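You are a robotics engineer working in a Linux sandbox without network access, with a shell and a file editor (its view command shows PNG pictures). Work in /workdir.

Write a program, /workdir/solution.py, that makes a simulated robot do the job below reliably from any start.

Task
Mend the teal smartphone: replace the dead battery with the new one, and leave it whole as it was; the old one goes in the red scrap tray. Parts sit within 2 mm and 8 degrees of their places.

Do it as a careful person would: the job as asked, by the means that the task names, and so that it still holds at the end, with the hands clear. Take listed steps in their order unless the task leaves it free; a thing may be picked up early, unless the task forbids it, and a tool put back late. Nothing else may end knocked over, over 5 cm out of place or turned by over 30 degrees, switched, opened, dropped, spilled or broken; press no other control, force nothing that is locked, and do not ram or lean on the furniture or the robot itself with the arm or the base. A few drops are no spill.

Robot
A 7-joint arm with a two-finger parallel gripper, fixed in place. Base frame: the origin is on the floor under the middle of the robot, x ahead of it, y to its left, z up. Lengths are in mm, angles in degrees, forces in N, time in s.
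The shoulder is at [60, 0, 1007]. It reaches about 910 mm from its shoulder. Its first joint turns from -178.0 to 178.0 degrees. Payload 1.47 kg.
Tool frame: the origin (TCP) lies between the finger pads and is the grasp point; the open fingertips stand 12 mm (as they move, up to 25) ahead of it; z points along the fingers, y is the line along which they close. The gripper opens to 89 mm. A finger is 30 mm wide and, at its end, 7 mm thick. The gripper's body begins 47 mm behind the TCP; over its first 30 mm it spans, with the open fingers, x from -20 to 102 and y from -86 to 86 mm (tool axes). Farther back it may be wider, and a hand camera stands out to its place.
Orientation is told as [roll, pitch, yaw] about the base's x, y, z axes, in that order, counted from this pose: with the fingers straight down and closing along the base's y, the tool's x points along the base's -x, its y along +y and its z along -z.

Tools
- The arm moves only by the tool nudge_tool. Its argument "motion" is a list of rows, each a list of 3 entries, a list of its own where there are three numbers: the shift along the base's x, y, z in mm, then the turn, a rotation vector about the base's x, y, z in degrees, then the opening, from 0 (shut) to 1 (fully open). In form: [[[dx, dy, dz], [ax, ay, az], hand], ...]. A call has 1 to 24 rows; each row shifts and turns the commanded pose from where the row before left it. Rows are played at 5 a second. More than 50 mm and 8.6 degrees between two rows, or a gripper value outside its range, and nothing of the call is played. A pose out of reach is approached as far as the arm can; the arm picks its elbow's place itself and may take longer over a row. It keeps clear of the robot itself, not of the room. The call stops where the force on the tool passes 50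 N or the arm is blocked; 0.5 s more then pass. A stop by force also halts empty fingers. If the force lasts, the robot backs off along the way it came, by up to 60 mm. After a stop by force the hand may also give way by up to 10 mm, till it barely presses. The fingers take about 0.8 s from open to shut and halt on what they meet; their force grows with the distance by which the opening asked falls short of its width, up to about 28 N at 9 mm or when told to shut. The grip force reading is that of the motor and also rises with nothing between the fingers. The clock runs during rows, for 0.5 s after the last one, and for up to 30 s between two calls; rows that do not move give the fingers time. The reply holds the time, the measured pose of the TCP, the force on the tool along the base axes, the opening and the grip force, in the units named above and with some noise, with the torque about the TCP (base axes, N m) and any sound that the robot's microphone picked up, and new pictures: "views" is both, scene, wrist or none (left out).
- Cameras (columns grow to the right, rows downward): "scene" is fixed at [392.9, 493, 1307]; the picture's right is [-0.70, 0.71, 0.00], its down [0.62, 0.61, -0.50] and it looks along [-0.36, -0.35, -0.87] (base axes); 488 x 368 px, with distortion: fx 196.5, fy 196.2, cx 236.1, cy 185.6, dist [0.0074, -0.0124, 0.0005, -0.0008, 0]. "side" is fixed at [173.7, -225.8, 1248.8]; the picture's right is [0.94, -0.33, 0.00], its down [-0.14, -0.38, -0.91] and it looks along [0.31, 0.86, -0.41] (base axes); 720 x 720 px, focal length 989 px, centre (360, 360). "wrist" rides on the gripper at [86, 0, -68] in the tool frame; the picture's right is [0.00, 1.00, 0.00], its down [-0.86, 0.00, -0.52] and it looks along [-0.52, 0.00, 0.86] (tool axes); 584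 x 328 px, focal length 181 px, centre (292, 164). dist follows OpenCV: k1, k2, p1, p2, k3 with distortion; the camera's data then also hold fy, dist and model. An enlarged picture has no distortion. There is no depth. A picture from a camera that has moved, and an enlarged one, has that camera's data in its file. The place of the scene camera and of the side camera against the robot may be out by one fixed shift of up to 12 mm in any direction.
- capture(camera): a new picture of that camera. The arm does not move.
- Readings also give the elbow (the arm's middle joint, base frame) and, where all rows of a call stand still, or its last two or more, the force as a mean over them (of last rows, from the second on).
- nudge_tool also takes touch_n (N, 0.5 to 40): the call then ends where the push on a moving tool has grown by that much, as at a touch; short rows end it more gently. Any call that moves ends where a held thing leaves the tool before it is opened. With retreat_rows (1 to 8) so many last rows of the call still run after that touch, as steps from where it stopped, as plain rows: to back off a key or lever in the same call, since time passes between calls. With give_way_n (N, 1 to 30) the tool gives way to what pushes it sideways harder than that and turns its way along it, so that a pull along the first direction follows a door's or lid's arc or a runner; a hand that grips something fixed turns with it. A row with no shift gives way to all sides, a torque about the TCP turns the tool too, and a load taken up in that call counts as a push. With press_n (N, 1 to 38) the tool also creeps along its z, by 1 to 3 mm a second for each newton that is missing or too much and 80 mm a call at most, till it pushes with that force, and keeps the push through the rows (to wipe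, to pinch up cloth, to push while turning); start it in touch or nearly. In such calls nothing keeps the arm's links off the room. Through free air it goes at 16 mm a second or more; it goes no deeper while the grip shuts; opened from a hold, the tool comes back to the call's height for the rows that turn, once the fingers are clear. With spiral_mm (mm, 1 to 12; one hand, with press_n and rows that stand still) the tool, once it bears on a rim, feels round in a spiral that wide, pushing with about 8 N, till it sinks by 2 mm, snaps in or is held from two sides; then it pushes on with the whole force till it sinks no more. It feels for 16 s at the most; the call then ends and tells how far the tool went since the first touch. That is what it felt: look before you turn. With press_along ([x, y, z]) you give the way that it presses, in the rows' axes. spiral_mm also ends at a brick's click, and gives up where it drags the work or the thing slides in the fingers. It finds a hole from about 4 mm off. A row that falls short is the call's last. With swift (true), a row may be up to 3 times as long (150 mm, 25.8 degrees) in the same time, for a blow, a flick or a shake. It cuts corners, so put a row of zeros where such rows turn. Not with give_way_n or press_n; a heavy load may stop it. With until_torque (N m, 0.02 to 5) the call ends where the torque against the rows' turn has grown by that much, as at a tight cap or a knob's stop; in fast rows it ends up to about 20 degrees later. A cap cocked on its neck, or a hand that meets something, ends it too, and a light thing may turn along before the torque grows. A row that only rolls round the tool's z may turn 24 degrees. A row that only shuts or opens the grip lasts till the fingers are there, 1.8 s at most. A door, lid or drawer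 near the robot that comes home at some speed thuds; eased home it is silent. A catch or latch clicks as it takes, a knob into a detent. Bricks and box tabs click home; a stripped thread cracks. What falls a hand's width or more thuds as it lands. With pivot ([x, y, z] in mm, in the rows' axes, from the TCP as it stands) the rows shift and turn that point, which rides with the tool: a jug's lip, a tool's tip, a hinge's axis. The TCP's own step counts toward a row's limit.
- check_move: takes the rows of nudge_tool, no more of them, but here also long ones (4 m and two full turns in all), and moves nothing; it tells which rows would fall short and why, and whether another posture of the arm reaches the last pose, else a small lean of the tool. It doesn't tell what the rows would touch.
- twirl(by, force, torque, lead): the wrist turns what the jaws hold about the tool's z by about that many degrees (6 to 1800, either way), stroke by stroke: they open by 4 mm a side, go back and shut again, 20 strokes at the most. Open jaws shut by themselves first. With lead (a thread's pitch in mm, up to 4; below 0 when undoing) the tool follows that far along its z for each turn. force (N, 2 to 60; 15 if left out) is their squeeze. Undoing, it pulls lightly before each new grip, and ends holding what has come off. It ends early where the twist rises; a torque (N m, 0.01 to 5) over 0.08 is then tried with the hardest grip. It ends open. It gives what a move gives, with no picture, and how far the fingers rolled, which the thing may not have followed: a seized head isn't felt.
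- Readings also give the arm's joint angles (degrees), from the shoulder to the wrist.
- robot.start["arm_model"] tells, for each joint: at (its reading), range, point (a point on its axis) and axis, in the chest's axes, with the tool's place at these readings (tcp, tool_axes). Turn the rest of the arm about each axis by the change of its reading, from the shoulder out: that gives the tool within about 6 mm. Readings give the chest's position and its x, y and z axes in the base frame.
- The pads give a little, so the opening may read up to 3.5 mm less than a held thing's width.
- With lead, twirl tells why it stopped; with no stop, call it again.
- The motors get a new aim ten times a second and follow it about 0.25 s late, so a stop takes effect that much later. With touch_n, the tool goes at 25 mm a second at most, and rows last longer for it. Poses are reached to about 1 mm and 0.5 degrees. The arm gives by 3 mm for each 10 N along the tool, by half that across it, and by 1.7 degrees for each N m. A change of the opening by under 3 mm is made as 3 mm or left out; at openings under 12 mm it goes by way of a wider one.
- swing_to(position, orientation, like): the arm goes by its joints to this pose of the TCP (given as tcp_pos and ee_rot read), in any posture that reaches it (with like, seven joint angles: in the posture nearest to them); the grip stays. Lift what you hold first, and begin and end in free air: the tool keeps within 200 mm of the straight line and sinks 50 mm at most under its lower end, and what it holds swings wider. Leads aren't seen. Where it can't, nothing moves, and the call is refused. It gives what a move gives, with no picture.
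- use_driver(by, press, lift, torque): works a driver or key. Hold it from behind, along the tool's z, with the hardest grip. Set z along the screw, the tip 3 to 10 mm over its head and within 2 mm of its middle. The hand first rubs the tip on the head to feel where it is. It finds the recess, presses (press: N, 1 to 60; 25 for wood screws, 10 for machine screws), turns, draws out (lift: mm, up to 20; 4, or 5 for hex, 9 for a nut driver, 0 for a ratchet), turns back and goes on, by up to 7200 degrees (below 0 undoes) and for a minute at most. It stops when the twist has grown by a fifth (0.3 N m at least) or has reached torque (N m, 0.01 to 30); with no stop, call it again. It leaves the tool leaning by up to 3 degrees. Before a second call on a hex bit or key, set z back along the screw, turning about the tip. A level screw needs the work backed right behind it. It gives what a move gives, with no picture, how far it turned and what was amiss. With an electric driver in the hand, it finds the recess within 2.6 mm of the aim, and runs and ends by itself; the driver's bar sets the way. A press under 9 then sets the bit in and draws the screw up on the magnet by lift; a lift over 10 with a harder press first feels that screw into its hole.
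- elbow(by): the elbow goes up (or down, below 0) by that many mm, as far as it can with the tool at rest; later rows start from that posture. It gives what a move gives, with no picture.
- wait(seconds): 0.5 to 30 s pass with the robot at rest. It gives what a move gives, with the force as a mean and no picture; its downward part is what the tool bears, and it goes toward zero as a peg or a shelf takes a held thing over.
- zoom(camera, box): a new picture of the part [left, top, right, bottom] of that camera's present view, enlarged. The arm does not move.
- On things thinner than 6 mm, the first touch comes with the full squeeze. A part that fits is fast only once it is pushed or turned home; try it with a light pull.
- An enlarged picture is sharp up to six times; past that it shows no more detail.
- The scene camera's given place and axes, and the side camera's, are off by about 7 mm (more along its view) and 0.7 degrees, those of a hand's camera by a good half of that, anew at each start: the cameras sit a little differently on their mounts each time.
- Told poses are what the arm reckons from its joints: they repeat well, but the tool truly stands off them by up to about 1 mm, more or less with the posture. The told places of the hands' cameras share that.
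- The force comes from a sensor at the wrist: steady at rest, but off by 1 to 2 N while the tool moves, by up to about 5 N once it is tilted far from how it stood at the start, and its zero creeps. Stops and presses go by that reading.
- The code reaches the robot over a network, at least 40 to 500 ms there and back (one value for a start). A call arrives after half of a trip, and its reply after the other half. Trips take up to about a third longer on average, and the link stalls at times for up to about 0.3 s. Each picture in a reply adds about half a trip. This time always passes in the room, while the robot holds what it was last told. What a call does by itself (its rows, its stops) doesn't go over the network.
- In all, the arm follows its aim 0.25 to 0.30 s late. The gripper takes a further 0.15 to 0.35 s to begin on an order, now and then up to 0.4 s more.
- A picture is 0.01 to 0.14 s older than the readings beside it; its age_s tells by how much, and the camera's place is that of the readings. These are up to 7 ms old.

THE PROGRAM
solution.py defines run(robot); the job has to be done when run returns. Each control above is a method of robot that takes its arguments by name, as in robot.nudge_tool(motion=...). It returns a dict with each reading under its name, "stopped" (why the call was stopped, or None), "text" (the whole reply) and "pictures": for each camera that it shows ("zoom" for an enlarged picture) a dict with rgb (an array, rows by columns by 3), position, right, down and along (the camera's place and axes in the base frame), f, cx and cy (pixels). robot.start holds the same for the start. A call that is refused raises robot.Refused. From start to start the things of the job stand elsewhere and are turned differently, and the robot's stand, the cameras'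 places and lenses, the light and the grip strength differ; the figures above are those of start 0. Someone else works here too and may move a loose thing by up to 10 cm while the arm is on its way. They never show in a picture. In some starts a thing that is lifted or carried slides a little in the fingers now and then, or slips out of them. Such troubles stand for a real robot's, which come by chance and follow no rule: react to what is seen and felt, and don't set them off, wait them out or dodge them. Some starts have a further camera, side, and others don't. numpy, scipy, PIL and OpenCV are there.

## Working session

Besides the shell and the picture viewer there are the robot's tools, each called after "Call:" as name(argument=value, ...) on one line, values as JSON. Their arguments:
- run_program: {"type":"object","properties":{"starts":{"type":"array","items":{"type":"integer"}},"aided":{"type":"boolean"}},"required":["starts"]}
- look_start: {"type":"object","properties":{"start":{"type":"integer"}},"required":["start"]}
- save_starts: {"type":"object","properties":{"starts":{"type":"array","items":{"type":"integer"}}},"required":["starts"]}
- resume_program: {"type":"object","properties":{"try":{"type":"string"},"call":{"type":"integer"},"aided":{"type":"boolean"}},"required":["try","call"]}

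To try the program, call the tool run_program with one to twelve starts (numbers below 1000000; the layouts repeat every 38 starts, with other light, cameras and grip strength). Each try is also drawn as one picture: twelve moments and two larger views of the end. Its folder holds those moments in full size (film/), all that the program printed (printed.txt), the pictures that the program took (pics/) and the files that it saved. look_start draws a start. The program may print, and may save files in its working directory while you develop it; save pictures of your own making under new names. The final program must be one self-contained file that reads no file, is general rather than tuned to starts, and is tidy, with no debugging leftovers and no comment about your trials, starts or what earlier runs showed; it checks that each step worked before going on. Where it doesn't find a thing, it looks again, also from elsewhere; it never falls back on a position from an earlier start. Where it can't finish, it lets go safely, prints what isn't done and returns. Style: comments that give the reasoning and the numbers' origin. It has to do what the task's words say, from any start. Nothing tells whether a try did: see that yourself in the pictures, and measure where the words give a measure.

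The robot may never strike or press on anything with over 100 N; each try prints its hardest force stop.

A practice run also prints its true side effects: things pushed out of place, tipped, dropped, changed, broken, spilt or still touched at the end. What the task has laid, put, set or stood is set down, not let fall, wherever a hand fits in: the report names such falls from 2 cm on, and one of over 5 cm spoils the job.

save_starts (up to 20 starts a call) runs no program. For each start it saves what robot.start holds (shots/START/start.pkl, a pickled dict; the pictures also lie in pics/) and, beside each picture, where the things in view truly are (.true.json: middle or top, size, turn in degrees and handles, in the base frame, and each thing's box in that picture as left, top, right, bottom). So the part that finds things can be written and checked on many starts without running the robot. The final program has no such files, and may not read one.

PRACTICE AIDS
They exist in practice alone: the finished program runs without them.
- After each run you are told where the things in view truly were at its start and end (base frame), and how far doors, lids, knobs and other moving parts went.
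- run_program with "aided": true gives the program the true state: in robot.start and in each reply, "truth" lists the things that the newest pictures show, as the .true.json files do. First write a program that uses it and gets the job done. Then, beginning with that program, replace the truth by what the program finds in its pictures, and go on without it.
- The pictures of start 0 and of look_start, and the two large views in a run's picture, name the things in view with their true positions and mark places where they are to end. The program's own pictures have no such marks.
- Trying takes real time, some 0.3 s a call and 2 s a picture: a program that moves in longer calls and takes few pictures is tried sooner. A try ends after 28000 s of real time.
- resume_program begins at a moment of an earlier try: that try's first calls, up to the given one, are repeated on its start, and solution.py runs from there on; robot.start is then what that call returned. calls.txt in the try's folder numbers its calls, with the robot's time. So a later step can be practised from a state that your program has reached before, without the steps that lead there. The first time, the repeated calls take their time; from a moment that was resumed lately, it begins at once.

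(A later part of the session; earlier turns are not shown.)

View /workdir/pics/a.png

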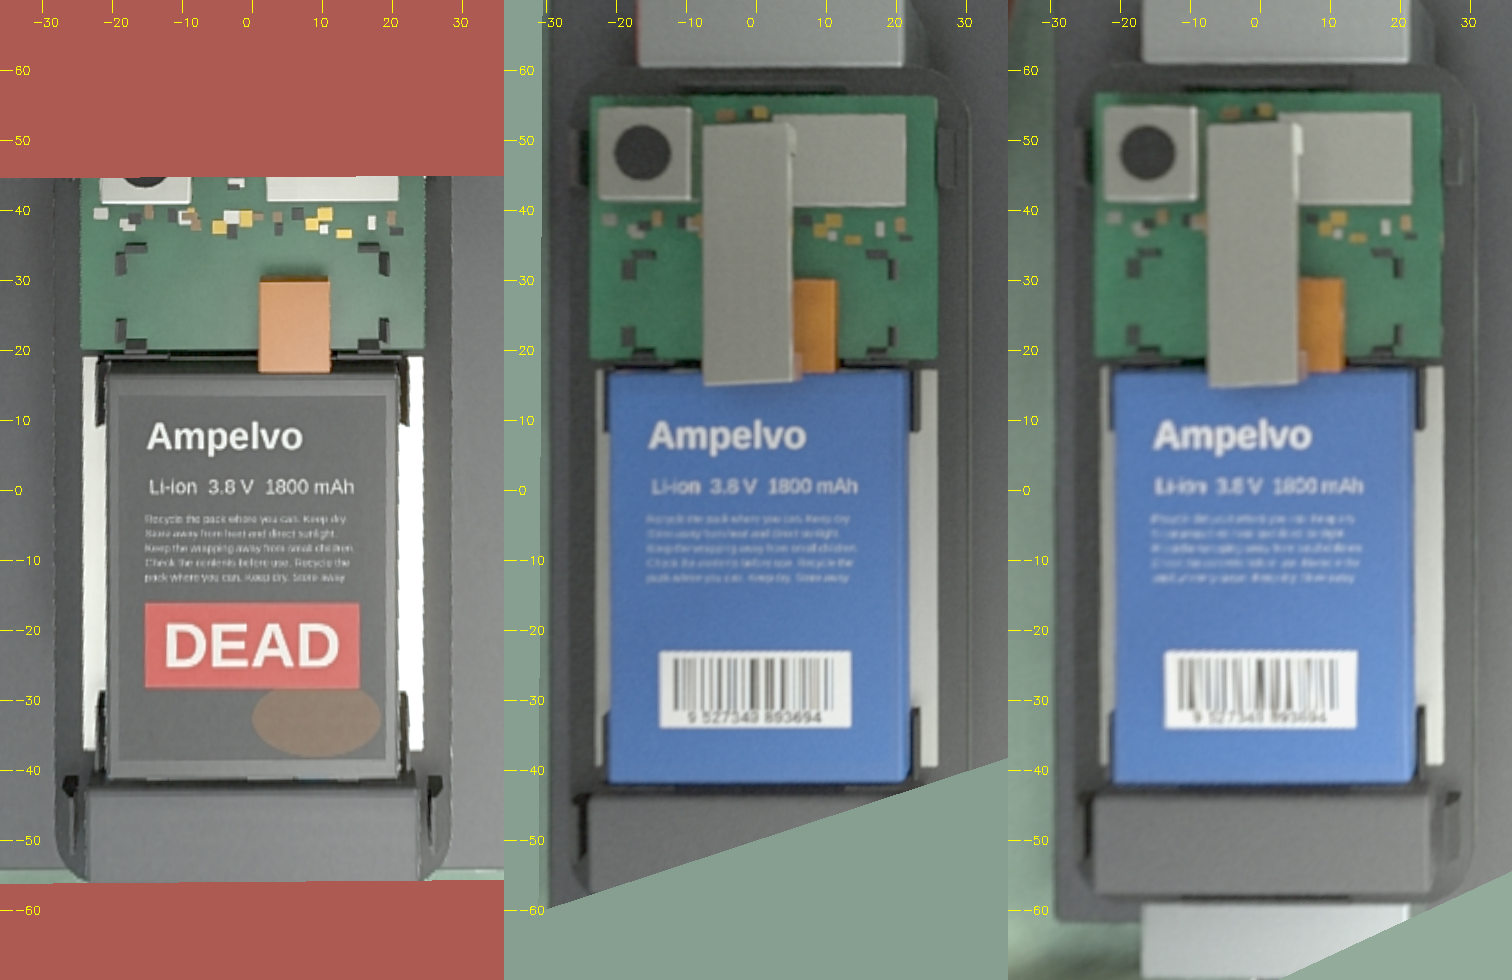

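```bash
cd /workdir && wc -l src/*.py && cat src/10_geom.py src/20_parts.py
```

```text
   91 src/10_geom.py
  190 src/20_parts.py
  220 src/30_vision.py
  231 src/40_arm.py
   66 src/45_holds.py
  828 src/50_job.py
 1626 total
"""Replaces the battery of the teal smartphone.

The leaflet's order: cover, coil plate and connector bracket come off and are laid on the
mat; the dead battery goes to the scrap tray; the new one goes in; the three parts go back.

The fits leave under a millimetre, so all work is done by the hand camera, calibrated on
the phone itself, and by touch. A part and its seat are measured with that same camera just
before they are joined, which cancels most of its error. Every step ends with a check, and
starts afresh from what it sees if a part has slipped or been moved.
"""

import math
from contextlib import suppress
from dataclasses import dataclass, replace
from functools import cached_property, lru_cache, partial
from itertools import chain, product, repeat
from typing import NamedTuple

import cv2
import numpy as np
from scipy import ndimage, signal
from scipy.optimize import least_squares
from scipy.spatial.transform import Rotation

# --------------------------------------------------------------------------
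# Frames. A pose is a 4 x 4 matrix in mm; angles are in degrees.
# --------------------------------------------------------------------------

UP = np.array([0.0, 0.0, 1.0])


def pose(shift=(0, 0, 0), turn=(0, 0, 0)):
    """The pose with this origin and this rotation vector."""
    T = np.eye(4)
    T[:3, :3] = Rotation.from_rotvec(np.asarray(turn, float), degrees=True).as_matrix()
    T[:3, 3] = shift
    return T


def level(point, yaw):
    return pose(point, (0, 0, yaw))


def spin(yaw):
    return level((0, 0, 0), yaw)


def inv(T):
    return np.linalg.inv(T)


def apply(T, points):
    return np.asarray(points, float) @ T[:3, :3].T + T[:3, 3]


def turn_of(T):
    return Rotation.from_matrix(T[:3, :3]).as_rotvec(degrees=True)


def numbers(T):
    return np.r_[T[:3, 3], turn_of(T)]


def yaw_of(T):
    return math.degrees(math.atan2(T[1, 0], T[0, 0]))


def slope_of(T):
    return math.degrees(math.acos(np.clip(T[2, 2], -1, 1)))


def flat(T):
    return level(T[:3, 3], yaw_of(T))


def shifted(T, by):
    return pose(by) @ T


def at_height(T, z):
    return shifted(T, (z - T[2, 3]) * UP)


def wrap(angle, period=360.0):
    return (angle + period / 2) % period - period / 2


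def unit(v):
    return v / np.linalg.norm(v, axis=-1, keepdims=True)


# --------------------------------------------------------------------------
# The things of the job. Each has its origin in the middle of its top face, y
# toward the phone's camera end, z up. All sizes were measured on the parts, in
# close pictures from several sides and by touch.
# --------------------------------------------------------------------------

MAT_RGB = np.array([100.0, 130.0, 108.0])   # pictures are balanced so that the mat reads this

# For finding things roughly: hue and its tolerance, range of saturation, least brightness.
# Glare adds white, which lowers the saturation but keeps the hue.
COLOURS = {
    "mat": (137, 25, 0.10, 0.40, 0),
    "teal": (183, 18, 0.17, 1, 0),
    "blue": (222, 16, 0.25, 1, 0),
    "orange": (25, 9, 0.30, 1, 0),
    "red": (2, 11, 0.35, 1, 0),
    "grey": (0, 180, 0, 0.14, 0),
    "steel": (0, 180, 0, 0.16, 78),     # the dark grey plastics mostly read less
    "warm": (40, 62, 0.16, 1, 55),      # steel that mirrors the red tray, and some of the mat
}

# For finding edges exactly: mixes of R, G and B that are higher inside a shape than outside.
COOL = (-1, 0, 1)           # teal or blue against anything else
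WARM = (1, -0.5, -0.5)      # red against anything else
METAL = (1, -1, 0.3)        # any grey against green; the mat reads 0 in light and shade alike
GREEN = (-1, 1, 0)
DARK = (-0.6, -0.4, 0)
AMBER = (0.3, 0.7, -1)      # orange, against the red tray too
RED = (1, -0.3, 0)          # red, white or copper (even in glare) against dark grey or blue
LIGHT = (0.5, 0.5, 0.5)     # plain brightness


def rectangle(centre, width, length, mix, wall=0.0, fillet=0.0, corner=1.5):
    """Edge points on a level rectangle, each as x, y, z, outward x and y, height of the
    wall under it, radius of its fillet, colour mix. Corners are left out. The number of
    points grows with the root of a side's length, so that short edges keep their say."""
    rows = []
    for nx, ny in ((-1, 0), (1, 0), (0, 1), (0, -1)):
        half = (length if nx else width) / 2 - corner
        for s in np.linspace(-half, half, round(3 * math.sqrt(half))):
            point = np.add(centre, (nx * width / 2 + s * ny, ny * length / 2 + s * nx, 0))
            rows.append([*point, nx, ny, wall, fillet, *mix])
    return np.array(rows)


def circle(centre, radius, mix):
    """Edge points on a level circle, in the same form."""
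    angles = np.linspace(0, 2 * np.pi, round(9 * math.sqrt(radius)), endpoint=False)
    return np.array([[*np.add(centre, (radius * c, radius * s, 0)), c, s, 0, 0, *mix]
                     for c, s in zip(np.cos(angles), np.sin(angles))])


@dataclass(eq=False)
class Thing:
    """A thing's size and look, and how it is handled. The weights of its patches are such
    that the right colours score about 1 and any one plain colour about 0."""

    name: str
    size: tuple                 # width (the jaws take it across this), length, height
    outline: np.ndarray         # edges that show whichever side is up
    patches: list               # colour, x, y, width, length, weight: its rough look from above
    mirrored: tuple = ()        # further patches for when it lies aslant and mirrors other things
    marks: tuple = ()           # edges that show only with its face up
    back: dict = None           # the fields that differ when it lies face down
    period: int = 360           # it looks the same when turned by this
    tab: float = 0              # how far a tab stands out at its end
    seat: tuple = (0, 0, 0)     # its origin in the phone's frame
    gate: tuple = ((0, 0, 0), 0)    # shift and yaw from its seat by which it leaves and comes back
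    depth: float = 0            # fingertips go this far below its top, 1.2 mm short of the floor
    lean: float = 0             # of the hand, about the jaws' line
    room: float = 0             # how far along it the fingers may sit off the middle in the phone
    snap: float = 0             # the most it is pushed to make its clips catch; 0: it has none

    @property
    def edges(self):
        return np.vstack([self.outline, *self.marks])

    @cached_property
    def looks(self):
        """The thing face up and face down; in the latter its back is taken for its top."""
        return self, replace(self, **self.back)

    def corners(self, margin=0.0):
        """Of the box around it, tab included."""
        w, l, h = self.size
        return np.array(list(product((-w / 2 - margin, w / 2 + margin),
                                     (-l / 2 - margin, l / 2 + self.tab + margin), (0, -h))))


def plain(colour, width, length):
    """Patches for a rectangle of one colour with none of that colour around it."""
    whole = (width + 20) * (length + 20)
    weight = 1 / (1 - width * length / whole)
    return [(colour, 0, 0, width, length, weight),
            (colour, 0, 0, width + 20, length + 20, -weight)]


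def battery_tab(side):
    """The orange tab as seen from the battery's face (1) or its back (-1)."""
    edges = rectangle((5.95 * side, 35.6, min(side, 0)), 10, 13.2, AMBER, corner=1)
    return edges[edges[:, 4] > -1]          # its near end runs into the cell


def bracket_back():
    """The bracket from below: a thin plate with a foot at each end. The steps from foot to
    plate are all that tells this side from the other, so they count twice."""
    plate = rectangle((0, 0, -3.3), 28, 11.95, METAL, corner=1)
    feet = np.vstack([rectangle((x, 0, 0), 4, 11.95, METAL, corner=1) for x in (-15.85, 15.85)])
    steps = feet[:, 0] * feet[:, 3] < 0
    feet[steps, 7:] = LIGHT
    return np.vstack([plate[plate[:, 4] != 0], feet, feet[steps]])


# The phone's frame is that of its seated cover. The cover passes the phone's edge end first:
# should it slip there, it is least likely to roll over. Push fits need up to 30 N.
COVER = Thing(
    "cover", (59, 124, 8),
    rectangle((0, 0, 0), 59, 124, COOL, wall=8, fillet=0.1, corner=10),
    [("teal", 0, 0, 59, 124, 2), ("teal", 0, 0, 85, 150, -1.7),
     ("teal", -15, 47.7, 12, 12, -0.2), ("teal", 15, -47.7, 12, 12, 0.2)],
    marks=(circle((-15.1, 47.66, 0.15), 6.63, METAL), circle((-15.1, 47.66, 0.15), 4.89, DARK),
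           circle((-3.06, 47.68, 0), 2.12, METAL)),
    back=dict(patches=plain("teal", 59, 124), marks=(), period=180),
    gate=((0, -140, 0), 0), depth=6.5, room=15, snap=36)

# The closed phone from afar: the cover, with mat around it.
PHONE = replace(COVER, patches=COVER.patches + [("mat", 0, 0, 170, 230, 0.8)])

COIL = Thing(
    "coil plate", (48, 50, 6),
    rectangle((0, 0, 0), 48, 50, DARK, wall=1.2, corner=2),
    [("orange", 0, 0, 34, 34, 1.6), ("orange", 0, 0, 13, 13, -0.5),
     ("orange", 0, 0, 60, 60, -0.9), ("mat", 0, 0, 48, 50, -1)],
    marks=(circle((0, 0, 0), 20.05, RED), circle((0, 0, 0), 8.84, np.negative(RED))),
    back=dict(patches=plain("grey", 48, 50), marks=()),
    period=180, seat=(0, -12.6, -1.9), depth=4.8, room=8)

# Upright fingers (30 mm wide) would stand on the battery and the camera module. Leaned by
# 30 degrees, only a corner of each goes down, into the 6 mm gap between the bracket's ribs.
# It passes the phone's edge broadside, so that it overhangs the edge for the shortest way.
BRACKET = Thing(
    "connector bracket", (36, 12, 4.5),
    rectangle((0, 0, 0), 35.7, 11.95, METAL, corner=1),
    [("steel", 0, 0, 36, 12, 1.5), ("steel", 0, 0, 50, 26, -1.5)],
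    mirrored=(("warm", 0, 0, 36, 12, 1.5), ("warm", 0, 0, 50, 26, -1.5)),
    back=dict(outline=bracket_back()),
    period=180, seat=(0, 26.5, -1.8), gate=((0, 0, 0), -90),
    depth=3.4, lean=30, room=1.2, snap=26)

TAB_ON_FACE, TAB_ON_BACK = (("orange", x, 35.6, 10, 13, 0.3) for x in (6, -6))

DEAD_BATTERY = Thing(
    "dead battery", (42, 58, 4.6),
    rectangle((0, 0, 0), 42, 58, DARK, wall=4.6, fillet=0.75, corner=8),
    [TAB_ON_FACE, ("red", 0, -9.55, 30, 12, 0.7), ("red", 0, 0, 42, 58, -0.5),
     ("grey", 0, 0, 42, 58, 0.45), ("grey", 0, -9.55, 30, 12, -0.3), ("blue", 0, 0, 42, 58, -1)],
    marks=(battery_tab(1), rectangle((0, -9.55, 0), 30.6, 12.1, RED, corner=1)),
    back=dict(patches=[*plain("grey", 42, 58), TAB_ON_BACK, ("blue", 0, 0, 42, 58, -1)],
              marks=(battery_tab(-1),)),
    tab=13.2, seat=(0, -12.6, -3.6), depth=3.3, room=3.5)

NEW_BATTERY = replace(
    DEAD_BATTERY, name="new battery",
    outline=rectangle((0, 0, 0), 42, 58, COOL, wall=4.6, fillet=0.75, corner=2),
    patches=[TAB_ON_FACE, ("blue", 0, 0, 42, 58, 1.7), ("blue", 0, 0, 62, 78, -1.4)],
    marks=(battery_tab(1), rectangle((0, -15.75, 0), 26.85, 10.8, RED, corner=1)),
    back=dict(patches=[*plain("blue", 42, 58), TAB_ON_BACK], marks=(battery_tab(-1),)))

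TRAY = Thing(
    "scrap tray", (120, 110, 25),
    rectangle((0, 0, 0), 120, 110, WARM, wall=14, fillet=1, corner=15),
    [("red", 0, 0, 120, 110, 2.3), ("red", 0, 0, 160, 150, -2.3)],
    period=180)

# What stays in the open phone, in the phone's frame: camera module, lens, shield, board edges.
BOARD = np.vstack([
    rectangle((-15, 47.5, -2.1), 13, 13, METAL), circle((-15, 47.5, -1.44), 3.98, DARK),
    rectangle((11.57, 46.96, -4.64), 19, 13, METAL),
    [row for row in rectangle((0, 40, -6.1), 50, 36, GREEN) if row[3]]])

BENCH = 740                 # a usual bench height; only a first guess for the search
PHONE_HEIGHT = 39           # of the cover's top over the mat, in its fixture
# Width, length and height of the fixture's foot plate, the open phone, and the clamps.
FIXTURE = [(96, 170, 8), (62, 126, 31), (42, 184, 31)]
TRAY_FLOOR = 4              # over the mat
TRAY_WALL = 5               # it is no thicker than this
CLUTTER = 10                # the parts and the battery rest are about this high
LEAFLET = 115               # it stands over 20 mm farther back than this y, and leans 7 mm in 10
```

```bash
cd /workdir && cat src/45_holds.py
```

```text
# --------------------------------------------------------------------------
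# Ways to hold a part. Only the usual hold fits into the phone; the others are
# for a part that has slipped or been moved to where the usual one has no room.
# --------------------------------------------------------------------------

FINGER_ROOM = 13    # beside a part: a finger's play and its thickness
SECOND_PICK = 4     # what it counts against a hold that the part has to be taken again
TIP_LEAN = 60       # a face-down part is taken with the hand leaned this far one way,
TIP_TURN = 110      # and put down 20 degrees past upright, with the hand leaned the other way


@dataclass(eq=False)
class Hold:
    hand: np.ndarray    # in the part's frame
    width: float        # between the jaws
    turn: int = 0       # of the jaws' line against the part's x
    cost: float = 0     # 0 for the usual hold; the others need a second pick


def hold_on(part, turn, lean, along):
    """The hold with the hand so turned and leaned, at that place (-1 to 1) along the part.
    Upright fingers may stand out over its end; of leaned ones only a corner takes it."""
    width, length = part.size[:2]
    middle = 0
    if turn % 180:
        width, length, middle = length + part.tab, width, part.tab / 2
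    offset = along * (0.375 * length + (0 if lean else 8))
    leaned = pose(turn=(lean, 0, 0))
    lowest = apply(leaned, (0, -FINGER_HALF_WIDTH * np.sign(lean), -finger_reach(width)))
    hand = level((0, middle, 0), turn) @ shifted(leaned, (0, offset, -part.depth) - lowest)
    usual = (turn, lean, along) == (0, part.lean, 0)
    return Hold(hand, width, turn, 0 if usual else SECOND_PICK + abs(lean) / 60 + abs(along) / 2)


def unlike(hand, other):
    """About how far (mm) the fingers of two hand poses are apart, either way round."""
    between = inv(hand) @ other
    return np.linalg.norm(between[:3, 3]) + slope_of(between) / 3 + 40 * (1 - abs(between[0, 0]))


def usual_hold(part):
    return hold_on(part, 0, part.lean, 0)


def all_holds(part):
    ways = product(range(0, 360, 90), range(-45, 61, 15), (0, -0.5, 0.5, -1, 1))
    holds = [hold_on(part, *way) for way in ways]
    return [hold for hold in holds if hold.width + 2 * FINGER_PLAY <= FULL_GAP]


def tipping_holds(part):
    """Holds at either end, by which a part can be stood on its other end. They save a pick."""
    turns = (180, 0) if part.size[1] > part.size[0] else (90, 270)
    return [replace(hold_on(part, turn, TIP_LEAN, -1), cost=-SECOND_PICK) for turn in turns]


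def tipped(part, hold):
    """The pose in which a face-down part is let go so that it falls over onto its back, in
    the frame that it then has. The hand's camera stays 10 mm above the floor."""
    on_end = pose((0, -max(part.size) / 3, 0), (-TIP_TURN, 0, 0))
    T = spin(hold.turn + 180) @ on_end @ spin(-hold.turn)
    lowest = min(apply(T, part.corners())[:, 2].min(),
                 apply(T @ hold.hand, hand_points(hold.width))[:, 2].min() - CLUTTER)
    return shifted(T, -(lowest + part.size[2]) * UP)
```

```bash
cd /workdir && sed -n 1,330p src/50_job.py
```

```text
# --------------------------------------------------------------------------
# The job.
# --------------------------------------------------------------------------

HOVER = 50              # TCP over the phone's top when empty: leaned fingers clear it by 20 mm
HIGH = 140              # from there the camera sees half the mat, and the hand has room to swing
CARRY = 5               # a carried part's underside over the phone's top: 44 mm over the mat
BACK = 30               # parts are put no farther back than this, to keep the hand off the leaflet
SEARCH_RADIUS = 330     # around the phone: out to the mat's corners
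MAP_RADIUS = 280        # of the map around the phone; the mat is 510 mm wide
MAP_CELL = 2            # finer than the fingers' play
TRIES = 12              # for each step; a fallen part may take many to lie right again

# Hand poses (see Job.beside) that show the whole mat, each past other sides of the things on it.
LOOKOUTS = [(70, 45, HIGH, 0), (170, -30, HIGH, 0), (30, -110, HIGH, 0), (130, 20, HIGH, -90)]

# Where to aim, off the seat's middle, while a part does not go in: by about its play there.
AIMS = [(0, 0, 0), (0, 0.8, 0), (0, -0.8, 0), (0.8, 0, 0), (-0.8, 0, 0)]


class Job:
    def __init__(self, robot):
        self.robot = robot
        self.arm = Arm(robot)
        self.phone = None       # the phone's frame
        self.tray = None
        self.views = []         # of the last survey
        self.views_before = []  # and of the one before the last pick
        self.green = None       # a map of where the mat was seen bare
        self.off_mat = None     # and of what lies beyond its border
        self.places = {}        # where each part's upper side was last known to be
        self.face_down = set()
        self.hold = None        # how the held part was taken
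        self.grip = None        # its pose in the hand
        self.failed = []        # hand poses at which taking it has not worked

    @property
    def top(self):
        return self.phone[2, 3]

    @property
    def mat(self):
        return self.top - PHONE_HEIGHT

    @property
    def hard_to_get(self):
        """Whether two holds have failed before the one that is being tried."""
        return len(self.failed) > 2

    def seat(self, part):
        return self.phone @ pose(part.seat)

    def gate(self, part):
        return self.seat(part) @ level(*part.gate)

    def beside(self, x, y, z, yaw=0):
        """A pose in the phone's frame, with x counted toward the robot."""
        side = np.sign(apply(inv(self.phone), self.arm.shoulder)[0])
        return self.phone @ level((side * x, y, z), yaw)

    # ---- Getting to know the bench ----

    def phone_likes(self, view, count):
        """What looks most like the phone, as far out as the arm can work."""
        return search(view, PHONE, self.arm.shoulder, 850, [BENCH + PHONE_HEIGHT], count)

    def spot_phone(self, wide):
        """Looks for the phone in the hand's present view. The leaflet's drawings have its colour,
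        but no mat around them and not its size, so each candidate's edges are checked."""
        for rough in self.phone_likes(wide, 3):
            view = self.arm.close_view(apply(rough, COVER.corners(30)))
            heights = rough[2, 3] + np.arange(-60, 61, 20)      # its size tells its height
            guesses = search(view, COVER, rough[:3, 3], 90, heights, 1)[:3]
            T, share = recognise(view, COVER, guesses, (8, 8, 20, 0.5, 0.5, 5))
            if share > 0.6:
                return flat(T)
        return None

    def find_phone(self):
        """Finds the phone, takes the hand there, and balances the camera's colours on the mat."""
        arm = self.arm
        arm.set_gap(FULL_GAP)
        self.phone = self.spot_phone(arm.wide_view())
        if self.phone is None:
            # Look again toward what the fixed camera takes for the phone, then to either side.
            scene = self.robot.capture(camera="scene")["pictures"]["scene"]
            hints = self.phone_likes(View(scene, camera_pose(scene)), 1)
            ahead = arm.bearing(hints[0] if hints else arm.hand)
            for bearing in ahead + np.array([0, -15, 15, -35]):
                arm.go(level(arm.out(bearing, 400, arm.hand[2, 3]), yaw_of(arm.hand)))
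                self.phone = self.spot_phone(arm.wide_view())
                if self.phone is not None:
                    break
            else:
                raise Setback("the phone is not to be seen")
        # Come in high, over the phone's lower end and the robot's side, away from the leaflet.
        arm.go(level((*self.beside(80, -40, 0)[:2, 3], arm.hand[2, 3]), yaw_of(arm.hand)))
        # Most of the ring from 100 to 130 mm around the phone is bare mat.
        points = grid(at_height(self.phone, self.mat), 130, 4)
        rgb, seen = self.look_out(0).sample(points)
        ring = seen & (np.linalg.norm(points - points.mean((0, 1)), axis=-1) > 100)
        greener = rgb[..., 1] / (rgb[..., [0, 2]].mean(-1) + 1)
        mat = ring & (greener > np.median(greener[ring]))
        arm.gains = arm.gains * MAT_RGB / np.median(rgb[mat], axis=0)

    def look_out(self, k):
        """The view from one of the lookouts. An arm that is twisted by nearly a quarter turn
        can only be got round where its first and third joints are in line."""
        arm = self.arm
        self.lift_hand()
        if abs(arm.joints[2]) > 70:
            point = arm.out(arm.bearing(self.phone), NEUTRAL, self.top + HIGH)
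            arm.go(level(point, yaw_of(self.phone)))
            arm.untwist()
        arm.go(self.beside(*LOOKOUTS[k]))
        arm.untwist()
        return arm.wide_view()

    def lift_hand(self):
        """Takes the empty hand up, sets it upright and opens its fingers out of the picture."""
        arm = self.arm
        arm.rise(self.top + HOVER)
        if slope_of(arm.hand) > 5:
            with suppress(Setback):         # a twisted arm may be in its own way
                arm.go(flat(arm.hand))
        if arm.gap < FULL_GAP - 3:
            arm.set_gap(FULL_GAP)

    def calibrate(self):
        """The camera sits several mm off its told place. Views of the cover with the hand
        turned and shifted give all of that error but its height; a touch gives the height."""
        arm, hands, seen = self.arm, [], []
        # From afar, its size tells the phone's distance only to a tenth, so it is spotted anew.
        closer = (self.spot_phone(self.look_out(k)) for k in range(len(LOOKOUTS)))
        self.phone = next((T for T in closer if T is not None), self.phone)
        for x, y, yaw in ((0, -45, 0), (0, 0, -45), (0, 0, 45), (25, 0, 0), (0, 0, 0)):
            arm.go(self.beside(x, y, HOVER + 15, yaw))
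            view = arm.close_view(apply(self.phone, COVER.corners(14)))
            heights = self.top + np.array([-10, 0, 10])
            guesses = search(view, COVER, self.phone[:3, 3], 25, heights, 1)
            T, share = recognise(view, COVER, guesses[:2], (8, 8, 15, 1, 1, 5))
            if share > 0.65:
                hands.append(arm.hand)
                seen.append(inv(view.pose) @ fit(view, COVER.edges, T, ANYHOW, 1)[0])
        if len(seen) < 4:
            raise Setback("the cover is not to be made out from close by")
        top = self.touch(self.phone, 25)
        scatter = np.array([0.2, 0.2, 0.3, 0.12, 0.25, 0.2])    # of one fit, in mm and degrees

        def misfit(x):
            """How far each view disagrees with a camera and a phone pose, and how far the
            camera is turned against the half degree that its mount allows."""
            camera, phone = arm.camera @ pose(x[:3], x[3:6]), level((*x[6:8], top), x[8])
            errors = [numbers(inv(phone) @ hand @ camera @ T) for hand, T in zip(hands, seen)]
            return np.r_[np.ravel(errors / scatter), x[3:6] / 0.5]

        x = least_squares(misfit, np.r_[np.zeros(6), self.phone[:2, 3], yaw_of(self.phone)]).x
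        if abs(misfit(x)).max() > 15:       # 3 mm or 3 degrees: a fit has taken the wrong edges
            raise Setback("the views of the cover disagree")
        arm.camera, self.phone = arm.camera @ pose(x[:3], x[3:6]), level((*x[6:8], top), x[8])
        self.places = {part: self.seat(part) for part in (COVER, COIL, BRACKET, DEAD_BATTERY)}

    def touch(self, T, doubt):
        """The height of the surface at a frame's origin, felt with the shut fingers. It may
        be off by the doubt; the last 3 mm above where it should be are gone more slowly."""
        arm, reach = self.arm, finger_reach(0)
        arm.go(at_height(T, max(T[2, 3] + reach + doubt, self.top + HOVER - 10)))
        arm.set_gap(0)
        arm.zero_force()
        if not (arm.feel(shifted(T, (reach + 3) * UP), 2.5)
                or arm.feel(shifted(T, (reach - doubt) * UP), 1.5)):
            raise Setback("there is nothing to be felt where the part should be")
        return arm.hand[2, 3] - reach

    # ---- Finding things ----

    def over(self, T, hands):
        """Hand poses at hovering height: these poses in a part's frame, in each quarter turn."""
        return [at_height(flat(T) @ spin(turn) @ hand, self.top + HOVER)
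                for hand in hands for turn in (0, -90, 90, 180)]

    def viewpoints(self, part, T):
        """Hand poses to see a part from, first those from which the least of it is hidden. The
        hand is shifted rather than leaned: leaned, it throws the elbow about on long ways."""
        camera, corners = self.arm.camera, apply(T, part.corners(5))
        ahead = (usual_hold(part).hand @ camera - camera)[1, 3]

        def hidden(hand):
            """Only the lowest quarter of a line of sight is as low as the fixture."""
            points = np.linspace(corners, (hand @ camera)[:3, 3], 48)[1:12].reshape(-1, 3)
            return np.maximum(self.ground(points, 0) - points[:, 2], 0).sum() // 10

        return sorted(self.over(T, [pose((x, ahead, 0)) for x in (0, -45, 45)]), key=hidden)

    def hover(self, part, hands, away_from=(0, 0, 0)):
        """Takes the hand to the first of these poses that is within reach, clear of the leaflet,
        and has the camera where it is wanted; if there is none, to one nearer the robot."""
        arm = self.arm
        self.lift_hand()
        if abs(arm.joints[2]) > 35:         # the elbow has wandered; it is put right up there
            self.look_out(0)
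        for nearer, hand in product(range(0, 200, 20), hands):
            hand = shifted(hand, apply(spin(arm.bearing(hand)), (-nearer, 0, 0)))
            # At this height, eyes 55 mm apart see a part from sides some 20 degrees apart.
            apart = math.dist((hand @ arm.camera)[:3, 3], away_from) > 55
            if apart and self.clash(hand, part.size[0], self.green) == 0:
                arm.go(hand)
                return
        raise Setback("the hand cannot get over it")

    def measure(self, part, look, guess):
        """A part's exact pose near a close guess, seen with the arm as it is to take it. The
        short reach keeps to the right edges, the long one copes with 2 mm and 8 degrees."""
        self.hover(part, self.over(guess, [usual_hold(part).hand]))
        view = self.arm.close_view(apply(guess, part.corners(14)))
        return best(fit(view, look.edges, guess, RESTING, reach) for reach in (1.5, 4))

    def merit(self, part, seen):
        """What speaks for a sighting. Edges that only the part's other side has count as half
        found. Slanted poses have more freedom to fit by chance; large turns are less likely."""
        known = len(seen.look.edges) / max(len(look.edges) for look in part.looks)
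        last = self.places.get(part, seen.pose)
        turned = abs(wrap(yaw_of(seen.pose) - yaw_of(last), seen.look.period))
        handicap = 0.05 * (seen.spread == ANYHOW) + turned / 3000       # enough to break a tie
        return known * seen.share + (1 - known) / 2 - handicap

    def sight(self, part, guess):
        """Makes out a part near a guess, however it lies, from two sides. None if not there."""
        merit, place = partial(self.merit, part), partial(self.may_be_at, part)

        def possible(found):
            return [seen for seen in found if self.may_lie_at(part, seen.pose)]

        def look(radius):
            view = self.arm.close_view(apply(guess, part.corners(radius)))
            return view, possible(sightings(view, part, guess[:3, 3], radius, self.mat, place))

        for _ in range(3):          # until it is near the middle of the picture
            self.hover(part, self.viewpoints(part, guess))
            first, found = look(45)
            aim, guess = guess, max(found, key=merit).pose if found else guess
            if math.dist(aim[:2, 3], guess[:2, 3]) < 25:
                break
        self.hover(part, self.viewpoints(part, guess), away_from=first.eye)
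        second, more = look(25 if found else 45)        # glare may have hidden it from one side
        pairs = chain(zip(found, repeat(second)), zip(more, repeat(first)))
        return max(possible(borne_out(*pair) for pair in pairs), key=merit, default=None)

    def may_be_at(self, part, T):
        """Rules out places: on the leaflet, out of reach, or in the phone's body by more than
        a guess is off. The clamps' jaws and the bench's white edge look like the bracket."""
        middle = T[:3, 3]
        x, y, z = apply(inv(self.phone), middle)
        on_clamp = abs(x) < 12 and 55 < abs(y) < 85
        if part is BRACKET and (on_clamp or self.off_mat[self.cell(middle)]):
            return False
        buried = abs(x) < 27 and abs(y) < 60 and z < -16
        return not buried and y < LEAFLET + 20 and self.arm.distance(middle) < FARTHEST

    def may_lie_at(self, part, T):
        """Also rules out poses that are too steep, in the air, or sunk into something."""
        middle, corners = T[:3, 3], apply(T, part.corners())
        x, y, _ = apply(inv(self.phone), middle)
        floor, steepest = self.mat, STEEPEST
        if abs(x) < 27 and abs(y) < 60:
            # The open phone's deepest well, 8 mm, slants the narrowest part by 40 degrees.
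            inside = (abs(apply(inv(self.phone), corners)[:, :2]) < (27, 60)).all(1)
            floor, steepest = np.where(inside, self.top - 8, self.mat), 40
        in_wall = -TRAY_WALL < self.outside_tray(middle) < 1 and middle[2] < self.tray[2, 3] - 3
        sunk = in_wall or (corners[:, 2] < floor - 6).any()     # a view is good to about 4 mm
        around = grid(flat(T), max(part.size) / 2 + 5, 4).reshape(-1, 3)
        highest = self.ground(around, CLUTTER).max() + 12       # another part adds 8 mm at most
        return (self.may_be_at(part, T) and not sunk and corners[:, 2].min() < highest
                and slope_of(T) < steepest)

    def changes(self, part):
        """The three places of about a part's size that have changed most since the last pick.
        Only at a thing's true height do all lookouts agree on it, so the votes are squared."""
        layers = np.array([self.map_points() + z * UP for z in range(4, 45, 8)])
        votes = np.mean([[differs(before, now, points) for points in layers]
                         for before, now in zip(self.views_before, self.views)], axis=0)
        blur = math.sqrt(part.size[0] * part.size[1]) / 3 / MAP_CELL
        score = ndimage.gaussian_filter(votes ** 2 * ~self.off_mat, (0, blur, blur))
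        for _ in range(3):
            point = layers[np.unravel_index(score.argmax(), score.shape)]
            yield level(point, yaw_of(self.phone))
            score[np.linalg.norm((layers - point)[..., :2], axis=-1) < max(part.size) / 2] = 0

    def candidates(self, part):
        """Places to try: where it last was, where something has changed, then whatever looks
        like it from where the hand is and from each lookout."""
        views = (self.look_out(k) for k in range(len(LOOKOUTS)))
        if part in self.places:
            yield self.places[part]
            views = chain([self.arm.wide_view()], views)
            if self.views_before:
                yield from (T for T in self.changes(part) if self.may_lie_at(part, T))
        heights = self.mat + part.size[2] + np.array([0, 16, 32])       # mat to open phone
        for view in views:
            for look in part.looks:
                found = search(view, look, self.phone[:3, 3], SEARCH_RADIUS, heights, 4)
                yield from [T for T in found if self.may_lie_at(part, T)][:4]

    def hunt(self, part):
        """The first clear sighting of a part. Failing that, the best of the fair ones near where
        it last was: it is moved or falls by 100 mm at most, and look-alikes are everywhere."""

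        def promise(seen):
            """Three failed picks at a place outweigh any lead that a fair sighting can have."""
            misses = sum(math.dist(seen.pose[:2, 3], hand[:2, 3]) < 30 for hand in self.failed)
            return seen.share - 0.06 * misses

        tried, fair = [], []
        for guess in self.candidates(part):
            if any(math.dist(guess[:2, 3], T[:2, 3]) < 15 for T in tried):
                continue
            tried.append(guess)
            with suppress(Setback):         # the arm does not get to every place
                if seen := self.sight(part, guess):
                    if seen.share > 0.68:
                        return seen
                    way = math.dist(self.places.get(part, guess)[:2, 3], seen.pose[:2, 3])
                    if seen.share > 0.52 and way < 120:
                        fair.append(seen)
        if not fair:
            raise Setback("it is not to be seen")
        return max(fair, key=promise)

    def locate(self, part):
        """Finds a part: with one look if it is as it was left, or else by a hunt."""
```

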